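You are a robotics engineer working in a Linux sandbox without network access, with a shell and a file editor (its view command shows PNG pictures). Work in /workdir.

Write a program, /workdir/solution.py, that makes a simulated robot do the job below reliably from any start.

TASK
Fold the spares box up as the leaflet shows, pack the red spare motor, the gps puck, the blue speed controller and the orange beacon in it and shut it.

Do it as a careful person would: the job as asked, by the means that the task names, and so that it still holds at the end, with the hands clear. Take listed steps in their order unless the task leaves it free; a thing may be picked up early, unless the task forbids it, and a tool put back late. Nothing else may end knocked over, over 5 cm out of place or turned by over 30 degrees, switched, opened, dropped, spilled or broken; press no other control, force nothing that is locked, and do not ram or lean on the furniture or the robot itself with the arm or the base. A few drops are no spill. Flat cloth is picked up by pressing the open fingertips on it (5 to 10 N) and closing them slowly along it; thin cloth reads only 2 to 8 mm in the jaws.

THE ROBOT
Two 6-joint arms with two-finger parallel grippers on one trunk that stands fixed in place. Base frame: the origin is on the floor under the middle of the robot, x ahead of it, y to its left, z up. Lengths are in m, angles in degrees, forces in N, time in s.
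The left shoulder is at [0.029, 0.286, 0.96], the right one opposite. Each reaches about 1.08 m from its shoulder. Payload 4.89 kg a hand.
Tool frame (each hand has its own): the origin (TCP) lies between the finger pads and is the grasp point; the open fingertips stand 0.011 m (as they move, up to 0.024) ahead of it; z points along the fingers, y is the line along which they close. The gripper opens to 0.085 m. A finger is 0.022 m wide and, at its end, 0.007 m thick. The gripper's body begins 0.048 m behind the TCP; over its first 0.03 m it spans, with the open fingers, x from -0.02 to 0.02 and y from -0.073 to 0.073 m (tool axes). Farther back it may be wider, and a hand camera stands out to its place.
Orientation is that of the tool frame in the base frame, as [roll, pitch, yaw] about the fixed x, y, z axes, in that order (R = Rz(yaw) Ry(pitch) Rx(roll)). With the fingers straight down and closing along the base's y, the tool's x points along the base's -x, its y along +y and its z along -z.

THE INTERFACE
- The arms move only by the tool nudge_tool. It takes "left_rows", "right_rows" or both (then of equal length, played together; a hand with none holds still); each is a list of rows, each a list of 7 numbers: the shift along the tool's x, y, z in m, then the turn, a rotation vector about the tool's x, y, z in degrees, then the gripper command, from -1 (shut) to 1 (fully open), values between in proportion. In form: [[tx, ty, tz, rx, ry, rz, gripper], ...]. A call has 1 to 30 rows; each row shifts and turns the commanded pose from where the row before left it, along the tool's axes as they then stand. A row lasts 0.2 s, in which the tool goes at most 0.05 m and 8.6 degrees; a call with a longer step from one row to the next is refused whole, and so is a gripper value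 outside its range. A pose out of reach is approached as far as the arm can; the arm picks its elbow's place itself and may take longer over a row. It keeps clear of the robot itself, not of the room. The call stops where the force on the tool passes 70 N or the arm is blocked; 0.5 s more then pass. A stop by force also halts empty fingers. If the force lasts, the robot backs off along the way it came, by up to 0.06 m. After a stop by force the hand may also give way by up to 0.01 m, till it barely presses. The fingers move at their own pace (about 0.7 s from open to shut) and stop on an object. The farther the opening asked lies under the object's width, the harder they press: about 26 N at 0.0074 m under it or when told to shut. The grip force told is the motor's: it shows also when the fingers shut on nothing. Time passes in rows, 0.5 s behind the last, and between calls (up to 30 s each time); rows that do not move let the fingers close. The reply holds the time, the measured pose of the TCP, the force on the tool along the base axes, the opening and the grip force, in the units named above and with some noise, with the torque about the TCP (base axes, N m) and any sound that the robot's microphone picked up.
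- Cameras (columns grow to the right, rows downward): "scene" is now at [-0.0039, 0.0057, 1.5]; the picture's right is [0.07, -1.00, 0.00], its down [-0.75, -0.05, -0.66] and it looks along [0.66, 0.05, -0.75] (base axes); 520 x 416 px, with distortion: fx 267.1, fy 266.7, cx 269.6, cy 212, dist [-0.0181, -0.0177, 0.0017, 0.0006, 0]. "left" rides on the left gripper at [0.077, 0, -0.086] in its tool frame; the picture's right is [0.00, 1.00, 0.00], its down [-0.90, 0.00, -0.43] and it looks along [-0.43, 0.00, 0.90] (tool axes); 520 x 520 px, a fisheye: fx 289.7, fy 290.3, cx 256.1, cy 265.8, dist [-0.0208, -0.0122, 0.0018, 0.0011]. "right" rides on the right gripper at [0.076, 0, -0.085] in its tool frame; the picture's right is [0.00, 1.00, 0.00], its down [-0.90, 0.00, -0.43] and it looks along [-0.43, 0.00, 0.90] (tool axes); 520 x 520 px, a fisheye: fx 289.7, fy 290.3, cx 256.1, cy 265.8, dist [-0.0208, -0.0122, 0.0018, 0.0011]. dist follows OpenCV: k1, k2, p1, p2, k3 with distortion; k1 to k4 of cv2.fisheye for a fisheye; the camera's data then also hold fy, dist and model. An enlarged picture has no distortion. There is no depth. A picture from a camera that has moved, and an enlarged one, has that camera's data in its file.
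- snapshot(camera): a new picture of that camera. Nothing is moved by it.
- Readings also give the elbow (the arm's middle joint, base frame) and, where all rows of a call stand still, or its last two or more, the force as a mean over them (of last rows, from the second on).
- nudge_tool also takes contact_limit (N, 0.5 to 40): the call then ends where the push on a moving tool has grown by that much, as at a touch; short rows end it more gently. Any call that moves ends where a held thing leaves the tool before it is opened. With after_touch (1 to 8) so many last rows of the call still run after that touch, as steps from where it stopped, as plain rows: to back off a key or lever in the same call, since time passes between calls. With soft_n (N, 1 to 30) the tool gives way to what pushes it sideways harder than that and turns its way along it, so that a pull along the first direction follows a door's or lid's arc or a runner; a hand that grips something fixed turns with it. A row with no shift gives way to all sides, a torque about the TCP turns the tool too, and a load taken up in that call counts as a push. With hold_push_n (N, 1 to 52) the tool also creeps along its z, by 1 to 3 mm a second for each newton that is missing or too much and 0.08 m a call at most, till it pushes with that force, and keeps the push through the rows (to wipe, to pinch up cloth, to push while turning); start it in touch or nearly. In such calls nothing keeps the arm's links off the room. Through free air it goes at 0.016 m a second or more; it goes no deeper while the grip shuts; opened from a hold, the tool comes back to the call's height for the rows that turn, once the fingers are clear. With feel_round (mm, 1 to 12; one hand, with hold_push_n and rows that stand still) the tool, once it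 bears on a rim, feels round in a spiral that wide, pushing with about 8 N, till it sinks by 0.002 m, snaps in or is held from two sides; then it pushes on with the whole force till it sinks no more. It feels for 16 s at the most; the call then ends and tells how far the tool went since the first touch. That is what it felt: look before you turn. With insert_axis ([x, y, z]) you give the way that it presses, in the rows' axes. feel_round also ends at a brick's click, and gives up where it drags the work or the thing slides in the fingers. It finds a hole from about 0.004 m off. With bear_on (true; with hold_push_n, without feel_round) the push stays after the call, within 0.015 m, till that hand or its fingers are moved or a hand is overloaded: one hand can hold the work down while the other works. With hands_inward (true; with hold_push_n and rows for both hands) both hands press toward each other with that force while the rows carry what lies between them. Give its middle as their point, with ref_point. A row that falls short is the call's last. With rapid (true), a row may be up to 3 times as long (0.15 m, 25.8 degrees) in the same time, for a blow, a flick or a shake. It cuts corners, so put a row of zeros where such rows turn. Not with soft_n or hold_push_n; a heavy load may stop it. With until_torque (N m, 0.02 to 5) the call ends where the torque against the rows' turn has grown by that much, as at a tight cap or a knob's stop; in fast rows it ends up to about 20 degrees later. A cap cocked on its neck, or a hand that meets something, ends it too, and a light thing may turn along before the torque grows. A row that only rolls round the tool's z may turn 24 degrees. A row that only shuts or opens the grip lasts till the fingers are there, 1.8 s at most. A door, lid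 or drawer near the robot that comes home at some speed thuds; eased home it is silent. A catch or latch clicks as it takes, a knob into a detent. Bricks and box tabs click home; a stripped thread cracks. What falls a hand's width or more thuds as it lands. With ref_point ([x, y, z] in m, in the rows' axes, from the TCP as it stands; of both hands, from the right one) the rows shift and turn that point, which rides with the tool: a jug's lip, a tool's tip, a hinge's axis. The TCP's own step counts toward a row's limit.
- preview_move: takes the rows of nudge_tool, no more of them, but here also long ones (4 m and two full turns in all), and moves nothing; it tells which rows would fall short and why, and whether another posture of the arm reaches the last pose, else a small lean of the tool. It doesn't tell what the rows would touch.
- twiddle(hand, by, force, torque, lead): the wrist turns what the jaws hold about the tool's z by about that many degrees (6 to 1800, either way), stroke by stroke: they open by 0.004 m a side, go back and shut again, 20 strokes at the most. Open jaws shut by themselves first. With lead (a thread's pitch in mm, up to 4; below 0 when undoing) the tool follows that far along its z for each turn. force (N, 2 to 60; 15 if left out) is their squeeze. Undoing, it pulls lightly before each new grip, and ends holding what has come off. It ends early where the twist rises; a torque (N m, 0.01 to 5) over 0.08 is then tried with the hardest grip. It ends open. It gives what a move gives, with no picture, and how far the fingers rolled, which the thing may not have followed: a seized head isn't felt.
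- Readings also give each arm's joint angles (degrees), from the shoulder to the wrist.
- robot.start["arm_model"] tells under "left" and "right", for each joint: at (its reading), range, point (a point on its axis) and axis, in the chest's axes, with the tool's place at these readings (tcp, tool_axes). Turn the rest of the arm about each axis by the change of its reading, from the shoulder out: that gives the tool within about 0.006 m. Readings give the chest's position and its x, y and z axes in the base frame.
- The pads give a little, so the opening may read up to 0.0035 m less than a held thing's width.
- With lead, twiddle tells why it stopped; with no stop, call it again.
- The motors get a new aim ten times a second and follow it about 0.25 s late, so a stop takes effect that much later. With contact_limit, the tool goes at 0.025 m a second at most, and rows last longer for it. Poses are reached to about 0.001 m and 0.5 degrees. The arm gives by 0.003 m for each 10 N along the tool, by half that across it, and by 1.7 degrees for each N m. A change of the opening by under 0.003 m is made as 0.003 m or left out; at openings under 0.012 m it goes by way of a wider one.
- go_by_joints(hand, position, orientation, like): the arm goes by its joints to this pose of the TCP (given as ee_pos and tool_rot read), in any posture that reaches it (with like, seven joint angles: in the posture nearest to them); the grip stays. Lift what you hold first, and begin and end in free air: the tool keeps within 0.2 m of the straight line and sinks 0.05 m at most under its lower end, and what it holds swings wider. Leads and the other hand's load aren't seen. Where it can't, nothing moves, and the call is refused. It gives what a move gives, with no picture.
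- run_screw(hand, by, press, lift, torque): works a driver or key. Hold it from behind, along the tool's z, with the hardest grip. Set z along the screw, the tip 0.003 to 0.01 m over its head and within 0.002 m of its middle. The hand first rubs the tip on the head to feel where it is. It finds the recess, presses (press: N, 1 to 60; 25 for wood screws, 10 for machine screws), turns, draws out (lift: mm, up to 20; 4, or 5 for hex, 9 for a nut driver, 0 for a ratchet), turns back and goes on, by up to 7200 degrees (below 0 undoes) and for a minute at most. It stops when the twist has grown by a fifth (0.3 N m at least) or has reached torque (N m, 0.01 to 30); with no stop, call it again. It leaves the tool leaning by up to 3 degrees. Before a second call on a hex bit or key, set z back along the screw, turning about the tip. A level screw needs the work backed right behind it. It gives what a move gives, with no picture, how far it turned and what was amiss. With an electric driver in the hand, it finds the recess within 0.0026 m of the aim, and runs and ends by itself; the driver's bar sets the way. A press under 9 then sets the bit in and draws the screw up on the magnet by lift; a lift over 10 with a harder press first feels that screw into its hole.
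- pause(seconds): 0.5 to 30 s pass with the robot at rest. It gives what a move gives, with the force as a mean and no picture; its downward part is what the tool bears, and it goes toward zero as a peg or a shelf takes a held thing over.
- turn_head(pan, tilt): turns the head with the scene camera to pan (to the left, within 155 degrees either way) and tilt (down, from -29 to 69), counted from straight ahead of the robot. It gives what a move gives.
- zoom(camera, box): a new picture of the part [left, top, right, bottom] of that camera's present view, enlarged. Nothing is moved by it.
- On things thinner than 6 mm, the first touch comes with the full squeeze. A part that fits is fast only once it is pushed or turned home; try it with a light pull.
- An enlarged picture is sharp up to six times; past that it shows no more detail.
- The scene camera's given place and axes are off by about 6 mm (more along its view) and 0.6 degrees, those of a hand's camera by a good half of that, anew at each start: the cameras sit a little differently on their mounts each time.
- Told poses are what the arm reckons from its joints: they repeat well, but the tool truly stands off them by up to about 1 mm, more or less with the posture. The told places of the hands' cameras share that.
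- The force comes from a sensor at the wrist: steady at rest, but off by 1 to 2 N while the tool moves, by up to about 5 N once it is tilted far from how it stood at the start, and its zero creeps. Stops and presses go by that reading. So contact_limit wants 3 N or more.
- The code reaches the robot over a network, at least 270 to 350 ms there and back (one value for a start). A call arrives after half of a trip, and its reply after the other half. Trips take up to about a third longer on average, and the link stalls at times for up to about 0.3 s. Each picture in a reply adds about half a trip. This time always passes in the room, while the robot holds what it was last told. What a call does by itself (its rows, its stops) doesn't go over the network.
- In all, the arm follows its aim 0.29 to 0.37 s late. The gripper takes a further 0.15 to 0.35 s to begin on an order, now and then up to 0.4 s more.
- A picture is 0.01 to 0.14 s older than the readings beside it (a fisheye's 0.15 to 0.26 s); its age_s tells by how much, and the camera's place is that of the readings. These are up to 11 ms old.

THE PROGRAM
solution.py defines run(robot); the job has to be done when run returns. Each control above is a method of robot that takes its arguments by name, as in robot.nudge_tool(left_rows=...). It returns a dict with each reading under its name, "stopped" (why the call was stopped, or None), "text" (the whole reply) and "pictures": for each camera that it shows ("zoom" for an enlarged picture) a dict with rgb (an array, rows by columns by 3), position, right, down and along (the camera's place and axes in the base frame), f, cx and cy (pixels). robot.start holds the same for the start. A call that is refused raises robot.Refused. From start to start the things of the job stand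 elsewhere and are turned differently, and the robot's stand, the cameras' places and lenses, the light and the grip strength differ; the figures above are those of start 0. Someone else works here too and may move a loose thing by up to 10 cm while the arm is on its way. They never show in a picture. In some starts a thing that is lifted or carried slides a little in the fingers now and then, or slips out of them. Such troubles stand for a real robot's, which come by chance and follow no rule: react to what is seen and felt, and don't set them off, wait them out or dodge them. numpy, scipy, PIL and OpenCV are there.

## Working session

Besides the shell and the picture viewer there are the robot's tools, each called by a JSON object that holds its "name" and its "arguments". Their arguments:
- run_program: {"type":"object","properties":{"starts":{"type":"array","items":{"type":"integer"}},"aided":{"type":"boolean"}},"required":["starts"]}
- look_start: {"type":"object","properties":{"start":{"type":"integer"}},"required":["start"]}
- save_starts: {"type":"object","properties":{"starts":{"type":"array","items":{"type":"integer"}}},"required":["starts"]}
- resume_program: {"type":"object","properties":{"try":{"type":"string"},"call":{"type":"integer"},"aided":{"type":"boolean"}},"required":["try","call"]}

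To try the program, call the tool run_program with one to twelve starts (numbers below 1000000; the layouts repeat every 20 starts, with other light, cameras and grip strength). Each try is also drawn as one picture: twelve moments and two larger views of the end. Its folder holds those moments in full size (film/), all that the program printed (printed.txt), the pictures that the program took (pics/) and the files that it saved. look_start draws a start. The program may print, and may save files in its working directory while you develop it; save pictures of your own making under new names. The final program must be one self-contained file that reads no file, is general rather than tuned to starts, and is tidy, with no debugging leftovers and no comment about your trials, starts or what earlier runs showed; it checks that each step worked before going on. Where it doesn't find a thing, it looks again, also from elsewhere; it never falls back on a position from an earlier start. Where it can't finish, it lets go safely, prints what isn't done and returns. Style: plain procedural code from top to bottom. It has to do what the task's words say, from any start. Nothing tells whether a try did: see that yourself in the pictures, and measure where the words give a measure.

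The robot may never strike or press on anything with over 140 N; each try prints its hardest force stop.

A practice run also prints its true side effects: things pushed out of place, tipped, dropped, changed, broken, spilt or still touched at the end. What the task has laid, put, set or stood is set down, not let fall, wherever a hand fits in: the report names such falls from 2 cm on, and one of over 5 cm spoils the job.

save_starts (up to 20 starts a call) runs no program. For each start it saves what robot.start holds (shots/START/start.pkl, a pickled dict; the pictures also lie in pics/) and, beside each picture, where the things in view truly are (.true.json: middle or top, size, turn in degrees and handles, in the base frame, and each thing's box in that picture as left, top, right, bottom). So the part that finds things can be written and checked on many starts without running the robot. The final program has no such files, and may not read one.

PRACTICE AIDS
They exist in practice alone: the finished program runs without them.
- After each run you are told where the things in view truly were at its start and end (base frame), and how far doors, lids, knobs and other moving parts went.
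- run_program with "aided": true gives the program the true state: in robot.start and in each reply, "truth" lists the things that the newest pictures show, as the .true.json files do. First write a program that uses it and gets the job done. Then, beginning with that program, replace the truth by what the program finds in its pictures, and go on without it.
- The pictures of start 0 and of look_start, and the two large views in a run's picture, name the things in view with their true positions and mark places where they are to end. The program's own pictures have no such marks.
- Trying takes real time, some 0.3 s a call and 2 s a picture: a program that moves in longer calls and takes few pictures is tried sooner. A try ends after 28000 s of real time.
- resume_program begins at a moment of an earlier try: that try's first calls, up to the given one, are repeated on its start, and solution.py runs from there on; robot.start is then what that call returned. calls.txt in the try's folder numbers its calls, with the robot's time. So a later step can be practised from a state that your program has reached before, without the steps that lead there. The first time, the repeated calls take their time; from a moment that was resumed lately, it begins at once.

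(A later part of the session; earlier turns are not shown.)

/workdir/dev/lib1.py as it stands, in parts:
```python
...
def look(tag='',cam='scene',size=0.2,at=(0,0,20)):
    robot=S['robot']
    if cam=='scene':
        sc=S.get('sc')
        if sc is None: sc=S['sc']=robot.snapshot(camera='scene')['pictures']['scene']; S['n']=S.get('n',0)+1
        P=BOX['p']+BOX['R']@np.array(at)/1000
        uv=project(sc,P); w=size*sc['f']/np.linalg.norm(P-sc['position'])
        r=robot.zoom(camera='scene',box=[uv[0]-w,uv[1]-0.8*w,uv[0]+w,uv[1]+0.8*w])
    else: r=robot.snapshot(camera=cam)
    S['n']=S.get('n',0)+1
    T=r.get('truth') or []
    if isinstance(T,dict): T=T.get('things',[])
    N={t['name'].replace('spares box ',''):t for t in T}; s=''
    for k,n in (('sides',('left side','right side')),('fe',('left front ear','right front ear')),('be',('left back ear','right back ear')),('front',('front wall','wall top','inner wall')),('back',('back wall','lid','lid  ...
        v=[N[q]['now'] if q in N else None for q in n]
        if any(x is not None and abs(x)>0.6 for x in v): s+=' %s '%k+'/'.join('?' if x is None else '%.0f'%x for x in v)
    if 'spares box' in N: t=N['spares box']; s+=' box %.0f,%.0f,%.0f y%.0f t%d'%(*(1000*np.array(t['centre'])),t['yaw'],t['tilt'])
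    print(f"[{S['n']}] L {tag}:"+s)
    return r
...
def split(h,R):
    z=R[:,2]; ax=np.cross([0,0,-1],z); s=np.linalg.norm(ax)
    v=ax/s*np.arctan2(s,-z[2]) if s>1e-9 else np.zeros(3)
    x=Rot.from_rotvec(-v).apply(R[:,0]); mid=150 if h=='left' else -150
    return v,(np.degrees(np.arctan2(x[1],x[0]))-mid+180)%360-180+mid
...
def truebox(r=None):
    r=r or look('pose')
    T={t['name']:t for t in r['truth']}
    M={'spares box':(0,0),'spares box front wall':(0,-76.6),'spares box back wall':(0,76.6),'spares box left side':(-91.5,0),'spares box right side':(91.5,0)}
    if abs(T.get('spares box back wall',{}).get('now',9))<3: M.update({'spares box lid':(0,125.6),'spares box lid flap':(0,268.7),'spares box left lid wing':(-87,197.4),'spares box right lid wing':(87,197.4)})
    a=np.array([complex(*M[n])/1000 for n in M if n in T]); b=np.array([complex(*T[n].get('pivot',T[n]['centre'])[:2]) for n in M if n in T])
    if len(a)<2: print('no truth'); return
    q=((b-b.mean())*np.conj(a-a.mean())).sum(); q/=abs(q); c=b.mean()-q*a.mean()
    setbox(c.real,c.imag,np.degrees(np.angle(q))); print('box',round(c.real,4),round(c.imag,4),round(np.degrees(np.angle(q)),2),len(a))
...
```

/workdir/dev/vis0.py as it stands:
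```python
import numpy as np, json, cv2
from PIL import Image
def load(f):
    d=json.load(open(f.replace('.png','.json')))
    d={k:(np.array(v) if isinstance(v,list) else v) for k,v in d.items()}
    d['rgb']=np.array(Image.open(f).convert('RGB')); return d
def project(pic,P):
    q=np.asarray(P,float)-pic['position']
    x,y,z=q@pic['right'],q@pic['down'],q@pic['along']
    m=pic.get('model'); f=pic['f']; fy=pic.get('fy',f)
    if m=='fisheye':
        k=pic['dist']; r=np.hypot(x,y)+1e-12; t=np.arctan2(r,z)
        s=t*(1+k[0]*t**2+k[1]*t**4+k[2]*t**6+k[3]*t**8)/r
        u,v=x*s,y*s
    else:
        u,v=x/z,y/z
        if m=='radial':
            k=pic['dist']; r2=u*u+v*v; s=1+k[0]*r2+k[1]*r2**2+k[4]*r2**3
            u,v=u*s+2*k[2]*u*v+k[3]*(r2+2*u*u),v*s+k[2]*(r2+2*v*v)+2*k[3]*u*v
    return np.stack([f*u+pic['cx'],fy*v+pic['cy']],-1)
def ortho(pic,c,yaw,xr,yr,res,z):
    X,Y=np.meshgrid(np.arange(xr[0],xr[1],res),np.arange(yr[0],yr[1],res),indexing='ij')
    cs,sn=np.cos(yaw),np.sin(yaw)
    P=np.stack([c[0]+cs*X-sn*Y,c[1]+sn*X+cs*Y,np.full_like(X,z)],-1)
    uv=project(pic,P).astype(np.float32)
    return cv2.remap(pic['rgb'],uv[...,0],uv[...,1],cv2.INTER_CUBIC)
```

View /workdir/pics/m.png

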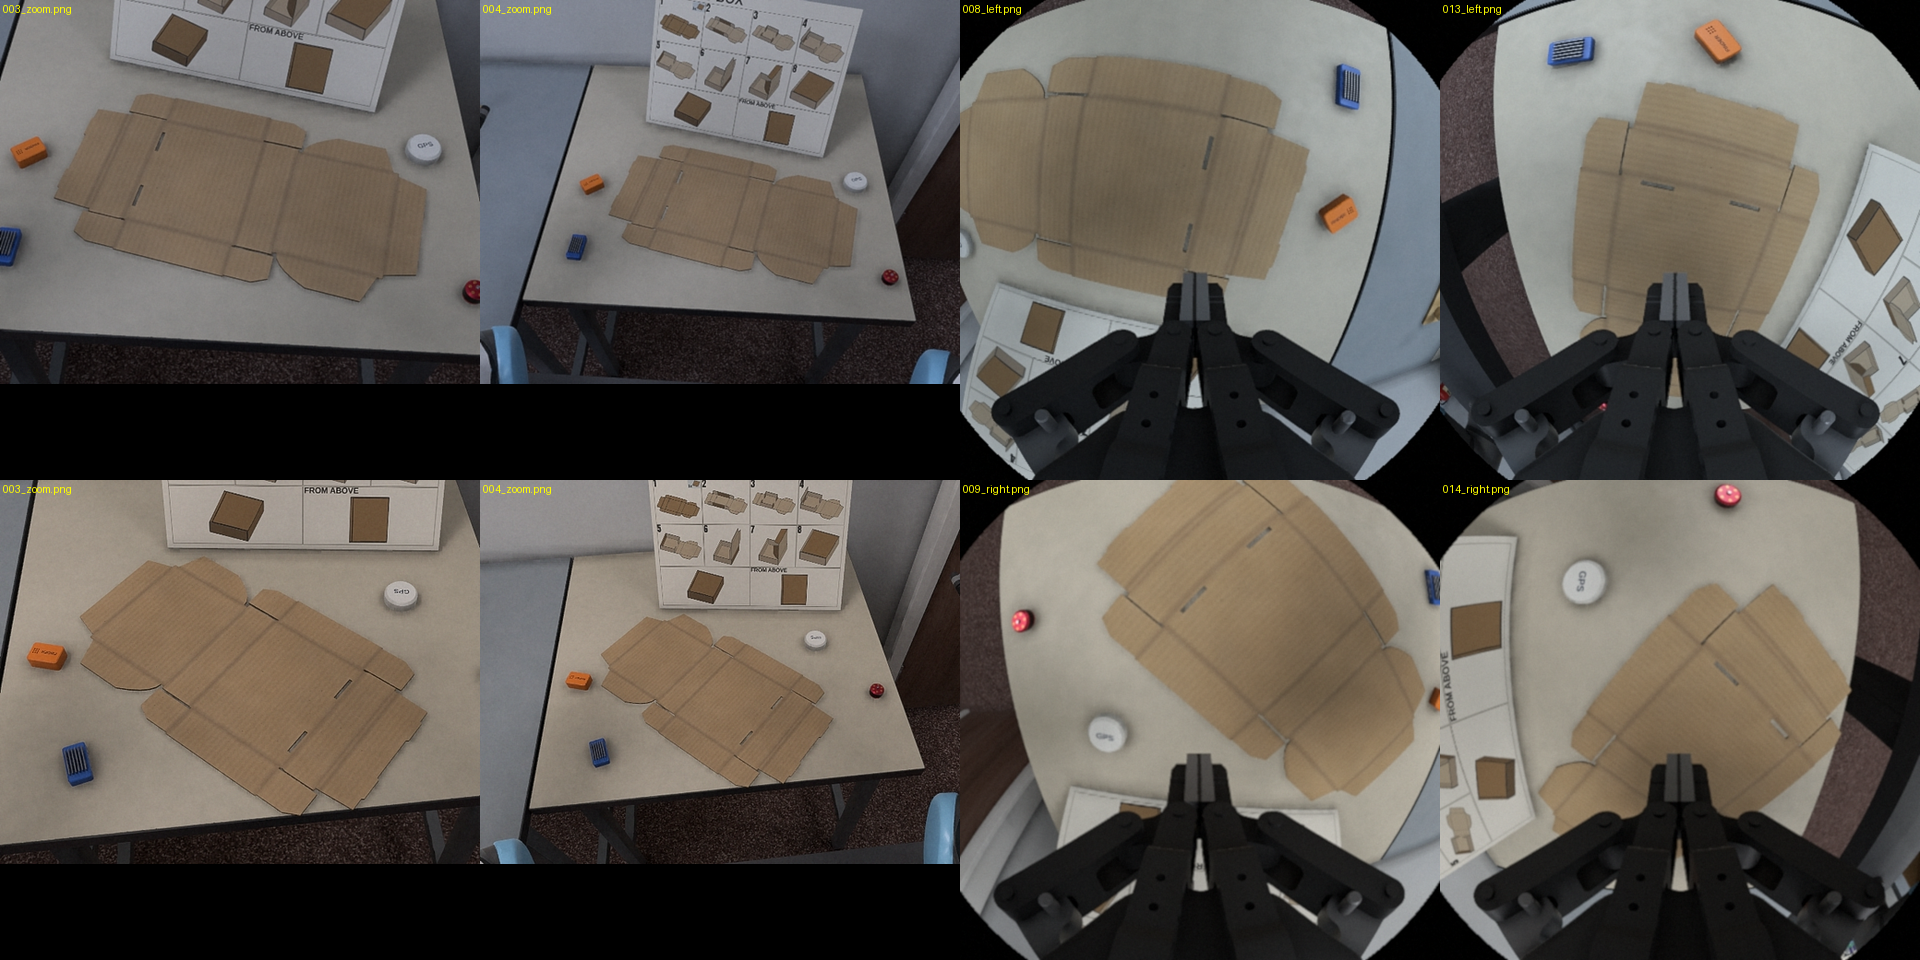

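```bash
cd /workdir; cat runs/037_start7/pics/003_zoom.json | tr -d ' \n' | cut -c1-500; echo; cat runs/037_start7/pics/002_scene.json | tr -d ' \n' | cut -c1-500; echo; cat > dev/col.py <<'EOF'
import sys,json; sys.path.insert(0,'dev')
from vis0 import *
np.set_printoptions(precision=2,suppress=True,linewidth=200)
def f(c):
    c=np.log(np.asarray(c,float)+6); return np.array([c[0]-c[1],c[1]-c[2],c[1]])
for s in range(0,20,2):
    p=load(f'shots/{s}/pics/000_scene.png'); T={t['name']:t for t in json.load(open(f'shots/{s}/pics/000_scene.true.json'))['things']}
    o=ortho(p,(0,0),0,(0.42,0.68),(-0.28,0.28),0.003,0.74).reshape(-1,3).astype(float)
    w=np.log(o[:,0]+6)-np.log(o[:,2]+6); tab=f(np.median(o[w<np.percentile(w,25)+0.05],0)); card=f(np.median(o[w>np.percentile(w,70)],0))
    out=f'{s} table {tab} card {card-tab}'
    for n in ('red spare motor','gps puck','blue speed controller','orange beacon'):
        c=T[n]['centre']; o=ortho(p,c,0,(-0.02,0.02),(-0.02,0.02),0.002,c[2]).reshape(-1,3).astype(float)
        F=np.array([f(q) for q in o])-tab
        k=F[:,0]+F[:,1]; k={'r':F[:,0],'g':F[:,2]-k,'b':-k,'o':k}[n[0]]
        out+=f' {n[0]} {np.median(F[k>np.percentile(k,85)],0)}'
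    print(out)
EOF
python3 dev/col.py
```

```text
{"position":[-0.0125,0.0042,1.4888],"right":[0.0576,-0.9983,0.0],"down":[-0.8331,-0.048,-0.5511],"along":[0.5501,0.0317,-0.8345],"f":726.6,"cx":209.2,"cy":242.7,"age_s":0.02}

{"position":[-0.0125,0.0043,1.4888],"right":[0.0575,-0.9983,0.0],"down":[-0.8331,-0.048,-0.551],"along":[0.5501,0.0317,-0.8345],"f":257.5,"cx":269.6,"cy":212.0,"fy":257.1,"dist":[-0.0181,-0.0177,0.0017,0.0006,0],"model":"radial","age_s":0.051}

0 table [0.07 0.14 5.23] card [ 0.12  0.17 -0.22] r [ 0.84 -0.1  -1.11] g [-0.04 -0.07  0.21] b [-0.22 -0.44 -0.47] o [ 0.45  0.63 -0.21]
2 table [0.18 0.27 4.83] card [ 0.01  0.01 -0.03] r [ 0.98 -0.32 -1.81] g [-0.16 -0.23  0.41] b [-0.6  -0.81 -0.92] o [ 0.54  0.84 -0.9 ]
4 table [-0.02  0.1   5.04] card [ 0.13  0.17 -0.22] r [ 0.92 -0.17 -1.48] g [-0.04 -0.07  0.2 ] b [-0.37 -0.53 -0.7 ] o [ 0.58  0.74 -0.57]
6 table [0.08 0.16 4.91] card [ 0.14  0.16 -0.21] r [ 1.02 -0.16 -1.41] g [-0.04 -0.09  0.21] b [-0.42 -0.63 -0.88] o [ 0.65  1.02 -1.08]
8 table [0.04 0.15 5.36] card [ 0.11  0.17 -0.3 ] r [ 0.9  -0.15 -1.2 ] g [-0.04 -0.09  0.17] b [-0.24 -0.44 -0.9 ] o [ 0.53  0.82 -0.5 ]
10 table [0.03 0.11 5.3 ] card [ 0.11  0.17 -0.2 ] r [ 1.07 -0.15 -1.64] g [-0.04 -0.08  0.19] b [-0.41 -0.57 -0.86] o [ 0.62  0.91 -0.86]
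12 table [0.03 0.08 5.15] card [ 0.12  0.17 -0.2 ] r [ 1.25 -0.19 -1.88] g [-0.04 -0.07  0.25] b [-0.33 -0.52 -0.89] o [ 0.55  0.7  -0.48]
14 table [0.05 0.11 5.01] card [ 0.13  0.17 -0.26] r [ 1.08 -0.21 -1.5 ] g [-0.04 -0.08  0.27] b [-0.49 -0.63 -0.92] o [ 0.69  1.22 -1.3 ]
16 table [0.04 0.11 5.12] card [ 0.14  0.18 -0.34] r [ 1.07 -0.15 -1.66] g [-0.04 -0.07  0.15] b [-0.4  -0.57 -0.89] o [ 0.59  0.79 -0.88]
18 table [0.03 0.11 5.16] card [ 0.12  0.18 -0.29] r [ 1.04 -0.13 -1.49] g [-0.04 -0.06  0.27] b [-0.45 -0.58 -0.95] o [ 0.56  0.7  -0.54]
```

```bash
cd /workdir; mkdir -p src; cat > src/a_head.py <<'EOF'
"""Fold the spares box as its leaflet shows, pack the four spares in it and shut it.

Lengths are in mm and angles in degrees, except where they go to or come from the robot.
The box frame has its origin on the table under the middle of the box's floor, Y toward the
lid, X toward the robot and Z up. It is a mirror image when the lid lies to the left.
"""
import cv2
import numpy as np
from scipy.spatial.transform import Rotation

HANDS = ('left', 'right')
SHUT, OPEN = 0.0, 85.0


class Trouble(Exception):
    """A step did not work out."""


def unit(degrees):
    return np.array([np.cos(np.radians(degrees)), np.sin(np.radians(degrees))])


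def turn(vector):
    """Rotation matrix of a rotation vector in degrees."""
    return cv2.Rodrigues(np.radians(np.array(vector, float)))[0]


def wrap(degrees, period=360):
    return (degrees + period / 2) % period - period / 2


# ---------------------------------------------------------------- the shapes of the things

def mirrored(half):
    return half + [(-x, y) for x, y in reversed(half)]


def panel(parent, crease, away, outline):
    """A flat part that turns about a crease; its rim is sampled for matching with pictures."""
    corners = np.array(outline, float)
    rim, along = [], []
    for a, b in zip(corners, np.roll(corners, -1, 0)):
        length = np.linalg.norm(b - a)
        n = max(1, round(length / 5))
        rim += [a + (b - a) * (k + 0.5) / n for k in range(n)]
        along += [(b - a) / length] * n
    return {'parent': parent, 'crease': np.array([*crease, 1.5]), 'axis': np.array([away[1], -away[0], 0]),
            'corners': corners, 'rim': np.array(rim), 'along': np.array(along)}


def blank_panels():
    """The cut of the box. Names ending in + lie toward the robot, those in - away from it."""
    parts = {
        'floor': panel(None, (0, 76.6), (0, -1), mirrored([(91.5, -76.6), (91.5, 76.6)])),
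        'front': panel('floor', (0, -76.6), (0, -1), mirrored([(91.5, -125.6), (91.5, -76.6)])),
        'top': panel('front', (0, -125.6), (0, -1), mirrored([(88, -132.5), (88, -125.6)])),
        'inner': panel('top', (0, -132.5), (0, -1), mirrored([(85, -178.5), (88, -132.5)])),
        'back': panel(None, (0, 76.6), (0, 1), mirrored([(88, 76.6), (88, 125.6)])),
        'lid': panel('back', (0, 125.6), (0, 1), mirrored([(87, 125.6), (87, 268.7)])),
        'flap': panel('lid', (0, 268.7), (0, 1), mirrored([(81, 268.7), (70, 308)]))}
    wing = [(87, 133), (103, 137), (116, 147), (124, 160), (127, 176), (127, 246), (87, 260)]
    ear = [(94, 73.2), (138, 73.2), (138, 112), (128, 131), (94, 131)]
    for sx, a in ((1, '+'), (-1, '-')):
        side = [(91.5, -73.2), (139.5, -73.2), (139.5, 73.2), (91.5, 73.2)]
        parts['side' + a] = panel('floor', (91.5 * sx, 0), (sx, 0), [(sx * x, y) for x, y in side])
        parts['wing' + a] = panel('lid', (87 * sx, 0), (sx, 0), [(sx * x, y) for x, y in wing])
        for sy, b in ((-1, 'front ear'), (1, 'back ear')):
            parts[b + a] = panel('side' + a, (0, 73.2 * sy), (0, sy), [(sx * x, sy * y) for x, y in ear])
    return parts


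def block(length, width):
    return {'body': panel(None, (0, 0), (1, 0), mirrored([(length / 2, -width / 2), (length / 2, width / 2)]))}


def disc(diameter):
    return {'body': panel(None, (0, 0), (1, 0), [diameter / 2 * unit(a) for a in range(0, 360, 15)])}


# A thing holds its shape and all that is known of its place: x, y, z, yaw and its panels' angles.
BOX = {'name': 'spares box', 'panels': blank_panels(), 'height': 3, 'colour': 'card', 'z': 740.0, 'flip': 1}
BOX.update({name: 0.0 for name in BOX['panels']})
SPARES = [
    {'name': 'red spare motor', 'panels': disc(28), 'height': 22, 'size': (28, 28), 'colour': 'red'},
    {'name': 'gps puck', 'panels': disc(48), 'height': 18, 'size': (48, 48), 'colour': 'white'},
    {'name': 'blue speed controller', 'panels': block(52, 28), 'height': 15, 'size': (52, 28), 'colour': 'blue'},
    {'name': 'orange beacon', 'panels': block(44, 30), 'height': 18, 'size': (44, 30), 'colour': 'orange'}]
TABLE = {}


def axes(thing):
    return turn([0, 0, thing['yaw']]) * [thing.get('flip', 1), 1, 1]


def origin(thing):
    return np.array([thing['x'], thing['y'], thing['z']])


def frames(thing):
    """For each panel the rotation and shift that take its flat outline to the base frame."""
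    placed = {None: (axes(thing), origin(thing))}
    for name, part in thing['panels'].items():
        R, p = placed[part['parent']]
        fold = turn(thing.get(name, 0) * part['axis'])
        placed[name] = (R @ fold, p + R @ (part['crease'] - fold @ part['crease']))
    return placed


def surface(thing, key, slide=0):
    """Each panel's corners or rim points in the base frame, on its lower and on its upper face."""
    placed, out = frames(thing), []
    for name, part in thing['panels'].items():
        R, p = placed[name]
        flat = part[key] + slide * part['along'] if slide else part[key]
        lower = flat @ R[:, :2].T + p
        out.append(np.stack([lower, lower + thing['height'] * R[:, 2]], 1))
    return out


EOF
cat > src/b_vision.py <<'EOF'
# ---------------------------------------------------------------- pictures

# How each camera sits off its told place: a shift and a rotation vector.
MOUNTS = {name: np.zeros(6) for name in ('scene', 'left', 'right')}


def prepare(picture, camera, mount=np.eye(3)):
    """Adds to a picture its log colour ratios and the axes in which its camera is mounted."""
    log = np.log(cv2.GaussianBlur(np.asarray(picture['rgb'], np.float32), (0, 0), 0.6) + 6)
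    return dict(picture, camera=camera, mount=mount, blur=np.zeros(1),
                hue=np.dstack([log[..., 0] - log[..., 1], log[..., 1] - log[..., 2], log[..., 1]]))


def eye(picture):
    shift, tilt = MOUNTS[picture['camera']].reshape(2, 3) @ picture['mount'].T
    told = np.column_stack([picture['right'], picture['down'], picture['along']])
    return 1000 * np.array(picture['position']) + shift, turn(tilt) @ told


def project(picture, points):
    position, R = eye(picture)
    x, y, z = np.moveaxis((points - position) @ R, -1, 0)
    k = picture.get('dist')
    if picture.get('model') == 'fisheye':
        r = np.hypot(x, y) + 1e-9
        t = np.minimum(np.arctan2(r, z), 1.3)
        s = t * (1 + k[0] * t ** 2 + k[1] * t ** 4 + k[2] * t ** 6 + k[3] * t ** 8) / r
        u, v = x * s, y * s
    else:
        u, v = x / np.maximum(z, 1), y / np.maximum(z, 1)
        if k is not None:
            r2 = np.minimum(u * u + v * v, 2)
            s = 1 + k[0] * r2 + k[1] * r2 ** 2 + k[4] * r2 ** 3
            u, v = (u * s + 2 * k[2] * u * v + k[3] * (r2 + 2 * u * u),
                    v * s + k[2] * (r2 + 2 * v * v) + 2 * k[3] * u * v)
    return np.stack([picture['f'] * u + picture['cx'], picture.get('fy', picture['f']) * v + picture['cy']], -1)


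def sample(image, uv):
    uv = np.asarray(uv, np.float32)
    return cv2.remap(image, uv[..., 0], uv[..., 1], cv2.INTER_LINEAR, borderValue=0)


def plan_grid(middle, half, step, z):
    """A level grid of points; its rows run along the base's x and its columns along y."""
    a, b = (np.arange(-round(h / step), round(h / step) + 1) * step for h in half)
    x, y = np.meshgrid(middle[0] + a, middle[1] + b, indexing='ij')
    return np.dstack([x, y, np.full(x.shape, z)])


def against_table(picture):
    """The picture's colours less the table's, which is the palest common colour round the work."""
    if 'tint' not in picture:
        grid = plan_grid(TABLE['middle'], (170, 320), 5, BOX['z'])
        seen = sample(picture['hue'], project(picture, grid)).reshape(-1, 3)
        seen = seen[seen[:, 2] > np.percentile(seen[:, 2], 97) - 0.8]
        warmth = seen[:, 0] + seen[:, 1]
        levels = np.arange(-0.3, 0.9, 0.01)
        near = np.abs(warmth[:, None] - levels) < 0.04
        counts = near.sum(0)
        bare = np.argmax(counts * (levels < levels[np.argmax(counts > 0.25 * counts.max())] + 0.15))
        picture['tint'] = picture['hue'] - np.median(seen[near[:, bare]], 0).astype(np.float32)
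    return picture['tint']


def tone(picture, colour):
    """From 0 to 1, how much each pixel is of that colour; and which pixels are fit to tell."""
    if colour not in picture:
        red, yellow, light = np.moveaxis(against_table(picture), -1, 0)
        warmth = red + yellow
        floor = -1.1 if colour in ('card', 'white') else -9
        valid = cv2.morphologyEx(light, cv2.MORPH_CLOSE, np.ones((5, 5))) > floor
        if colour == 'card':
            value = warmth / 0.3
            valid &= (warmth < 0.9) & (warmth > -0.25)
        elif colour == 'white':
            value = np.minimum(-warmth / 0.1, (warmth + 0.3) / 0.05)
        elif colour == 'red':
            value = np.minimum((red - 0.2) / 0.4, (red - yellow - 0.2) / 0.4)
        elif colour == 'orange':
            value = np.minimum((warmth - 0.5) / 0.5, (yellow - 0.2) / 0.25)
        else:
            value = (-warmth - 0.2) / 0.4
        valid &= picture['hue'][..., 2] > 2.3
        picture[colour] = np.clip(value, 0, 1).astype(np.float32), valid.astype(np.float32)
    return picture[colour]


def silhouette(thing, picture, scale=1):
    mask = np.zeros(np.array(picture['hue'].shape[:2]) * scale, np.uint8)
    for points in surface(thing, 'corners'):
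        ring = np.concatenate([points + (np.roll(points, 1, 0) - points) * t for t in (0, 0.25, 0.5, 0.75)])
        uv = (project(picture, ring.reshape(-1, 3)) + 0.5) * scale - 0.5
        hull = cv2.convexHull(np.round(np.clip(uv, -4000, 4000) * 16).astype(np.int32))
        cv2.fillConvexPoly(mask, hull, 1, shift=4)
    return mask


def outline_matches(thing, picture, reach):
    """Rim points on the thing's outline, their outward normals and the edges seen within reach of them."""
    points = np.concatenate(surface(thing, 'rim'))
    uv = project(picture, points)
    step = project(picture, np.concatenate(surface(thing, 'rim', 1))[:, 0]) - uv[:, 0]
    normal = step[:, ::-1] * [1, -1] / (np.linalg.norm(step, axis=1, keepdims=True) + 1e-9)
    index = np.tile(np.arange(len(uv)), 2)
    normal = np.concatenate([normal, -normal])
    face = np.argmax(np.einsum('nfk,nk->nf', uv[index], normal), 1)
    at = uv[index, face]
    covered = sample(silhouette(thing, picture, 3),
                     (at[:, None] + normal[:, None] * np.array([-1.2, 1.2, 3, 5])[:, None] + 0.5) * 3 - 0.5)
    keep = (covered[:, 0] > 0) & (covered[:, 1:].max(1) == 0)
    index, face, at, normal = index[keep], face[keep], at[keep], normal[keep]
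    if not len(index):
        return index, face, normal, at, 0
    pixels = reach * picture['f'] / np.linalg.norm(origin(thing) - eye(picture)[0])
    offsets = np.arange(-np.ceil(pixels) - 3, np.ceil(pixels) + 3.1, 0.5)
    line = at[:, None] + normal[:, None] * offsets[:, None]
    value, valid = tone(picture, thing['colour'])
    across = (normal[:, ::-1] * [1, -1])[:, None]
    profile = sum(sample(value, line + s * across) for s in (-1.5, 0, 1.5)) / 3
    fit_to_tell = cv2.erode(sample(valid, line), np.ones((1, 13))) > 0.99
    kernel = np.array([[0.3, 0.6, 0.9, 1, 0.9, 0.5, 0, -0.5, -0.9, -1, -0.9, -0.6, -0.3]]) / 4.2
    fall = (cv2.filter2D(profile, -1, kernel) * fit_to_tell)[:, 5:-5]
    peak = np.argmax(fall[:, 1:-1], 1) + 1
    before, best, after = (fall[np.arange(len(peak)), peak + k] for k in (-1, 0, 1))
    found = (best > 0.4) & (best >= np.maximum(before, after)) & (np.minimum(before, after) > 0)
    offset = offsets[peak + 5] + 0.25 * (before - after) / np.minimum(before + after - 2 * best, -1e-6)
    visible = fit_to_tell[:, len(offsets) // 2].sum()
    return index[found], face[found], normal[found], (at + normal * offset[:, None])[found], visible


def fit(thing, pictures, free, cameras=False, reaches=(12, 6, 3, 2)):
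    """Shifts the free values (name: expected spread) till the outline meets the pictures.

    Returns how many outline points agree, and which share of the visible ones they are.
    """
    slots = [(thing, name, spread) for name, spread in free.items()] + [(p['blur'], 0, 0.3) for p in pictures]
    if cameras:
        for name in sorted({p['camera'] for p in pictures}):
            size = 1.0 if name == 'scene' else 0.5
            slots += [(MOUNTS[name], k, size * s) for k, s in enumerate((6, 6, 6, 0.5, 0.5, 0.5))]
    spread = np.array([s for _, _, s in slots], float)
    prior = np.array([holder[key] for holder, key, _ in slots], float)

    def misses(values):
        for (holder, key, _), v in zip(slots, values):
            holder[key] = v
        points = np.concatenate(surface(thing, 'rim'))
        return np.concatenate([((project(p, points[index, face]) - seen) * normal).sum(1) + p['blur'][0]
                               for p, (index, face, normal, seen, _) in zip(pictures, matches)])

    values = prior.copy()
    for reach in reaches:
        matches = [outline_matches(thing, p, reach) for p in pictures]
        miss = misses(values)
        if len(miss) < 8:
            return 0, 0.0
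        slope = np.column_stack([(misses(values + d) - miss) * 100 for d in np.diag(spread / 100)])
        off, change = (values - prior) / spread, np.zeros(len(slots))
        for width in np.geomspace(reach, max(0.6, reach / 5), 6):
            weight = 0.5 / (1 + ((miss + slope @ change) / width) ** 2) ** 2
            change = np.linalg.solve(slope.T @ (slope * weight[:, None]) + np.eye(len(slots)),
                                     -slope.T @ (weight * miss) - off)
        values = values + change * spread
        miss = misses(values)
    agree = int((np.abs(miss) < 1.5).sum())
    return agree, agree / max(1, sum(m[4] for m in matches))


def search(thing, picture, middle, half, yaws, step):
    """Sets the thing where its shape best fits the picture's colours; returns how well (0 to 1)."""
    z = thing['z'] + thing['height'] * 0.7
    radius = max(np.abs(p[..., :2] - origin(thing)[:2]).max() for p in surface(thing, 'corners')) * 1.25 + 20
    radius = step * round(radius / step)
    grid = plan_grid(middle, np.array(half) + radius, step, z)
    value, valid = tone(picture, thing['colour'])
    seen = sample(value * valid, project(picture, grid))
    position = eye(picture)[0]
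    best = (-1, None, None)
    for yaw in yaws:
        shape = np.zeros([round(2 * radius / step) + 1] * 2, np.uint8)
        for points in surface(dict(thing, yaw=yaw), 'corners'):
            points = points.reshape(-1, 3) - position
            flat = points[:, :2] * (z - position[2]) / points[:, 2:] + position[:2] - origin(thing)[:2]
            cv2.fillConvexPoly(shape, cv2.convexHull(np.round((flat[:, ::-1] + radius) / step * 16).astype(np.int32)),
                               1, shift=4)
        band = np.ones([2 * round((20 if thing is BOX else 8) / step) + 1] * 2)
        ring = cv2.dilate(shape, band) - shape
        inside = shape - cv2.erode(shape, band) * 0.8 if thing is BOX else shape
        score = cv2.matchTemplate(seen, np.float32(inside / inside.sum() - ring / ring.sum()), cv2.TM_CCORR)
        i, j = np.unravel_index(np.argmax(score), score.shape)
        if score[i, j] > best[0]:
            best = (score[i, j], grid[i + shape.shape[0] // 2, j + shape.shape[0] // 2], yaw)
    thing['x'], thing['y'], thing['yaw'] = best[1][0], best[1][1], float(best[2])
    return best[0]


EOF
cat > dev/off.py <<'EOF'
import json,glob,time,sys,os
from PIL import Image
for _f in ('a_head','b_vision'): exec(open('/workdir/src/%s.py'%_f).read())
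np.set_printoptions(precision=2,suppress=True,linewidth=200)
def load(f):
    d=json.load(open(f.replace('.png','.json'))); d['rgb']=np.array(Image.open(f).convert('RGB'))
    cam='left' if 'left' in f.split('/')[-1] else 'right' if 'right' in f.split('/')[-1] else 'scene'
    m=np.eye(3)
    if cam!='scene':
        r,dn,al=map(np.array,(d['right'],d['down'],d['along'])); m=np.column_stack([-0.9028*dn-0.43*al,r,-0.43*dn+0.9028*al])
    return prepare(d,cam,m)
def true_pose(T):
    T={t['name']:t for t in T}
    M={'spares box':(0,0),'spares box front wall':(0,-76.6),'spares box back wall':(0,76.6),'spares box left side':(-91.5,0),'spares box right side':(91.5,0),'spares box lid':(0,125.6),'spares box lid flap':(0,268.7),'spares box left lid wing':(-87,197.4),'spares box right lid wing':(87,197.4)}
    a=np.array([complex(*M[n]) for n in M if n in T]); b=1000*np.array([complex(*T[n].get('pivot',T[n]['centre'])[:2]) for n in M if n in T])
    q=((b-b.mean())*np.conj(a-a.mean())).sum(); q/=abs(q); c=b.mean()-q*a.mean()
    return np.array([c.real,c.imag,np.degrees(np.angle(q))])
def overlay(thing,pic,k=2,reach=3):
    im=cv2.resize(np.array(pic['rgb']),None,fx=k,fy=k,interpolation=cv2.INTER_CUBIC)
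    for pts in surface(thing,'corners'):
        ring=pts[:,1]; ring=np.concatenate([np.linspace(a,b,8) for a,b in zip(ring,np.roll(ring,-1,0))])
        cv2.polylines(im,[np.int32(np.clip((project(pic,ring)+.5)*k-.5,-3000,3000)*16)],True,(0,255,255),1,cv2.LINE_AA,4)
    i,f,n,seen,v=outline_matches(thing,pic,reach)
    for q in seen: cv2.circle(im,tuple(np.int32(((q+.5)*k-.5)*16)),20,(255,0,0),-1,cv2.LINE_AA,4)
    return im
def sheet(ims,cols,out='/workdir/pics/m.png'):
    h=max(i.shape[0] for i in ims); w=max(i.shape[1] for i in ims); rows=-(-len(ims)//cols)
    S=np.zeros((rows*h,cols*w,3),np.uint8)
    for k,i in enumerate(ims): S[k//cols*h:k//cols*h+i.shape[0],k%cols*w:k%cols*w+i.shape[1]]=i
    Image.fromarray(S).save(out)
EOF
cat > dev/t1.py <<'EOF'
exec(open('/workdir/dev/off.py').read())
TABLE['middle']=(560,0)
for s in range(20):
    t0=time.time()
    p=load(f'shots/{s}/pics/000_scene.png'); tp=true_pose(json.load(open(f'shots/{s}/pics/000_scene.true.json'))['things'])
    BOX.update(x=560,y=0,yaw=0)
    sc=search(BOX,p,(560,0),(250,300),np.arange(0,360,6),6)
    a=np.array([BOX['x'],BOX['y'],BOX['yaw']])
    q=fit(BOX,[p],{'x':20,'y':20,'yaw':5},reaches=(20,12,8,6))
    b=np.array([BOX['x'],BOX['y'],BOX['yaw']])
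    print(s,tp,'%.2f'%sc,wrap(a-tp),wrap(b-tp),q,'%.1f'%(time.time()-t0))
EOF
python3 dev/t1.py
```

```text
0 [698.05 -54.84   4.5 ] 0.68 [-12.05  -5.16   1.5 ] [-11.84  -5.32  -0.93] (279, np.float64(0.96875)) 0.2
1 [584.97   8.14  30.63] 0.72 [-0.97 -2.14 -0.63] [-0.56 -2.43  0.78] (224, np.float64(0.9572649572649573)) 0.2
2 [ 529.11   70.65 -176.33] 0.75 [6.89 1.35 2.33] [7.17 1.01 0.43] (275, np.float64(0.9548611111111112)) 0.2
3 [ 553.42   30.83 -164.34] 0.73 [ 6.58 -6.83  2.34] [ 7.35 -4.87  0.05] (246, np.float64(0.9461538461538461)) 0.2
4 [528.77  25.14 154.13] 0.73 [-4.77  4.86  1.87] [-2.94  1.92 -0.19] (227, np.float64(0.9742489270386266)) 0.2
5 [ 528.74   58.8  -174.55] 0.76 [ 1.26 13.2   0.55] [-1.41 11.82 -0.29] (277, np.float64(0.9551724137931035)) 0.2
6 [461.36 -39.14 148.64] 0.74 [8.64 9.14 1.36] [ 8.7   9.52 -0.42] (207, np.float64(0.981042654028436)) 0.1
7 [549.92  35.5  167.15] 0.73 [4.08 0.5  0.85] [ 6.79 -2.14 -0.02] (280, np.float64(0.975609756097561)) 0.1
8 [569.68 115.76   7.85] 0.71 [ 2.32 10.24 -1.85] [ 0.41 11.63 -0.06] (279, np.float64(0.96875)) 0.1
9 [490.94 -17.99 -42.81] 0.78 [15.06 -0.01  0.81] [12.47 -0.18  0.43] (260, np.float64(0.9420289855072463)) 0.1
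10 [ 599.63  118.27 -165.97] 0.71 [ 2.37 -4.27 -2.03] [-1.53 -6.14 -0.34] (268, np.float64(0.950354609929078)) 0.1
11 [498.95 128.8  161.55] 0.76 [7.05 9.2  0.45] [ 5.14  8.47 -0.27] (208, np.float64(0.9497716894977168)) 0.1
12 [528.76   8.89 150.45] 0.75 [-4.76 -2.89 -0.45] [-4.01 -3.93  0.18] (223, np.float64(0.9695652173913043)) 0.2
13 [470.82 -60.72 152.31] 0.74 [11.18  0.72 -2.31] [ 9.19  4.89 -0.06] (211, np.float64(0.9017094017094017)) 0.1
14 [ 470.05  107.9  -164.42] 0.71 [ 5.95 12.1   2.42] [ 9.75  9.95 -0.03] (243, np.float64(0.8741007194244604)) 0.1
15 [502.02  -7.51 151.4 ] 0.76 [-2.02  7.51 -1.4 ] [-3.58  5.93  0.09] (239, np.float64(0.9637096774193549)) 0.2
16 [ 478.45  -24.83 -170.6 ] 0.74 [3.55 6.83 2.6 ] [6.83 5.53 0.29] (282, np.float64(0.9825783972125436)) 0.2
17 [ 498.36   89.37 -165.89] 0.70 [ 7.64  0.63 -2.11] [5.36 1.84 0.49] (238, np.float64(0.937007874015748)) 0.1
18 [469.77 -12.88 156.05] 0.78 [-5.77  0.88 -0.05] [-4.32  0.39 -0.64] (225, np.float64(0.9782608695652174)) 0.1
19 [554.94  49.28 158.62] 0.72 [-12.94  -1.28  -2.62] [-13.66  -0.09   0.33] (210, np.float64(0.9722222222222222)) 0.1
```

```bash
cd /workdir; cat > dev/t2.py <<'EOF'
exec(open('/workdir/dev/off.py').read())
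TABLE['middle']=(560,0); ims=[]
for s in (0,7,9,10):
    t0=time.time()
    for m in MOUNTS.values(): m[:]=0
    tp=true_pose(json.load(open(f'shots/{s}/pics/000_scene.true.json'))['things'])
    F=sorted(glob.glob(f'runs/037_start{s}/pics/*.png'))
    P=[load(f) for f in F[4:10]]; P.pop(1)
    BOX.update(x=560,y=0,yaw=0,z=740.)
    search(BOX,P[0],(560,0),(250,300),np.arange(0,360,6),6)
    fit(BOX,P[:1],{'x':20,'y':20,'yaw':5},reaches=(20,12,8,6))
    search(BOX,P[1],origin(BOX),(40,40),[BOX['yaw']],3)
    for k in range(2):
        q=fit(BOX,P,{'x':20,'y':20,'yaw':5,**({'z':3} if k else {})},cameras=True,reaches=(20,12,8,5,3,2,2))
        b=np.array([BOX['x'],BOX['y'],BOX['yaw']])
        print(s,wrap(b-tp),BOX['z'],q,'%.1f'%(time.time()-t0),[p['blur'][0].round(2) for p in P])
        for n in MOUNTS: print('   ',n,MOUNTS[n])
        for m in MOUNTS.values(): m[:]=0 if k==0 else m
    if s in (9,): ims+=[overlay(BOX,P[0]),overlay(BOX,P[2])]
sheet(ims,2)
EOF
python3 dev/t2.py
```

```text
0 [1.67 0.75 0.17] 740.0 (1002, np.float64(0.8213114754098361)) 0.5 [np.float64(-1.17), np.float64(-0.09), np.float64(-0.08), np.float64(0.0), np.float64(-0.04)]
    scene [10.34  1.36  2.94 -0.28 -0.04  0.88]
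    left [-0.21 -0.92  0.58  0.1  -0.03 -0.3 ]
    right [-0.41 -1.27 -9.57 -0.19 -0.16  0.03]
0 [1.65 0.76 0.17] 736.8442933718585 (1006, np.float64(0.825944170771757)) 0.7 [np.float64(-0.95), np.float64(-0.09), np.float64(-0.11), np.float64(0.02), np.float64(-0.04)]
    scene [ 8.55  1.61  0.43 -0.3  -0.1   0.88]
    left [-0.27 -1.02  3.64  0.08 -0.02 -0.3 ]
    right [-0.62 -1.16 -6.5  -0.18 -0.13  0.03]
7 [-0.38 -0.27 -0.04] 740.0 (1103, np.float64(0.8887993553585818)) 0.5 [np.float64(-0.09), np.float64(-0.02), np.float64(-0.02), np.float64(0.05), np.float64(-0.17)]
    scene [-6.86  2.06 -6.58  0.05 -0.3   0.05]
    left [ 0.35  1.07 -1.76  0.08 -0.06  0.09]
    right [ 2.68  1.04 -0.1  -0.09 -0.06  0.3 ]
7 [-0.37 -0.28 -0.03] 740.0040889218095 (1103, np.float64(0.8859437751004016)) 0.7 [np.float64(-0.25), np.float64(-0.02), np.float64(-0.09), np.float64(0.07), np.float64(-0.29)]
    scene [-5.59  1.7  -6.81  0.07 -0.24  0.06]
    left [ 0.36  1.01 -1.79  0.07 -0.06  0.09]
    right [ 2.56  0.93  0.17 -0.11 -0.04  0.29]
9 [ 0.81  0.08 -0.14] 740.0 (1002, np.float64(0.8087167070217918)) 0.5 [np.float64(1.22), np.float64(-0.09), np.float64(0.0), np.float64(-0.06), np.float64(0.04)]
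    scene [-6.43  7.61 -2.5  -0.08  0.09 -0.58]
    left [-0.93  3.95 -4.97  0.07 -0.11 -0.4 ]
    right [ 0.09  2.21 -1.4   0.06 -0.1   0.04]
9 [ 0.78  0.22 -0.15] 738.2166549661496 (1003, np.float64(0.8088709677419355)) 0.7 [np.float64(1.04), np.float64(-0.15), np.float64(0.04), np.float64(-0.11), np.float64(0.08)]
    scene [-5.15  7.26 -4.52 -0.03  0.15 -0.6 ]
    left [-0.85  3.9  -3.09  0.06 -0.11 -0.4 ]
    right [ 0.11  2.41  0.21  0.07 -0.09  0.05]
10 [-0.58  0.38 -0.03] 740.0 (1084, np.float64(0.8548895899053628)) 0.5 [np.float64(0.7), np.float64(-0.15), np.float64(-0.09), np.float64(-0.06), np.float64(-0.11)]
    scene [  2.45   1.3  -10.82   0.26  -0.4    0.41]
    left [ 3.08 -1.46 -9.27  0.15  0.02  0.08]
    right [ 3.34  0.06 -2.72 -0.26 -0.11  0.07]
10 [-0.61  0.36 -0.02] 737.1721860326189 (1090, np.float64(0.8609794628751974)) 0.7 [np.float64(0.64), np.float64(-0.22), np.float64(-0.15), np.float64(-0.11), np.float64(-0.18)]
    scene [  3.14   1.21 -13.25   0.26  -0.36   0.42]
    left [ 3.03 -1.59 -6.32  0.14  0.03  0.07]
    right [ 3.21  0.1   0.2  -0.25 -0.1   0.06]
```

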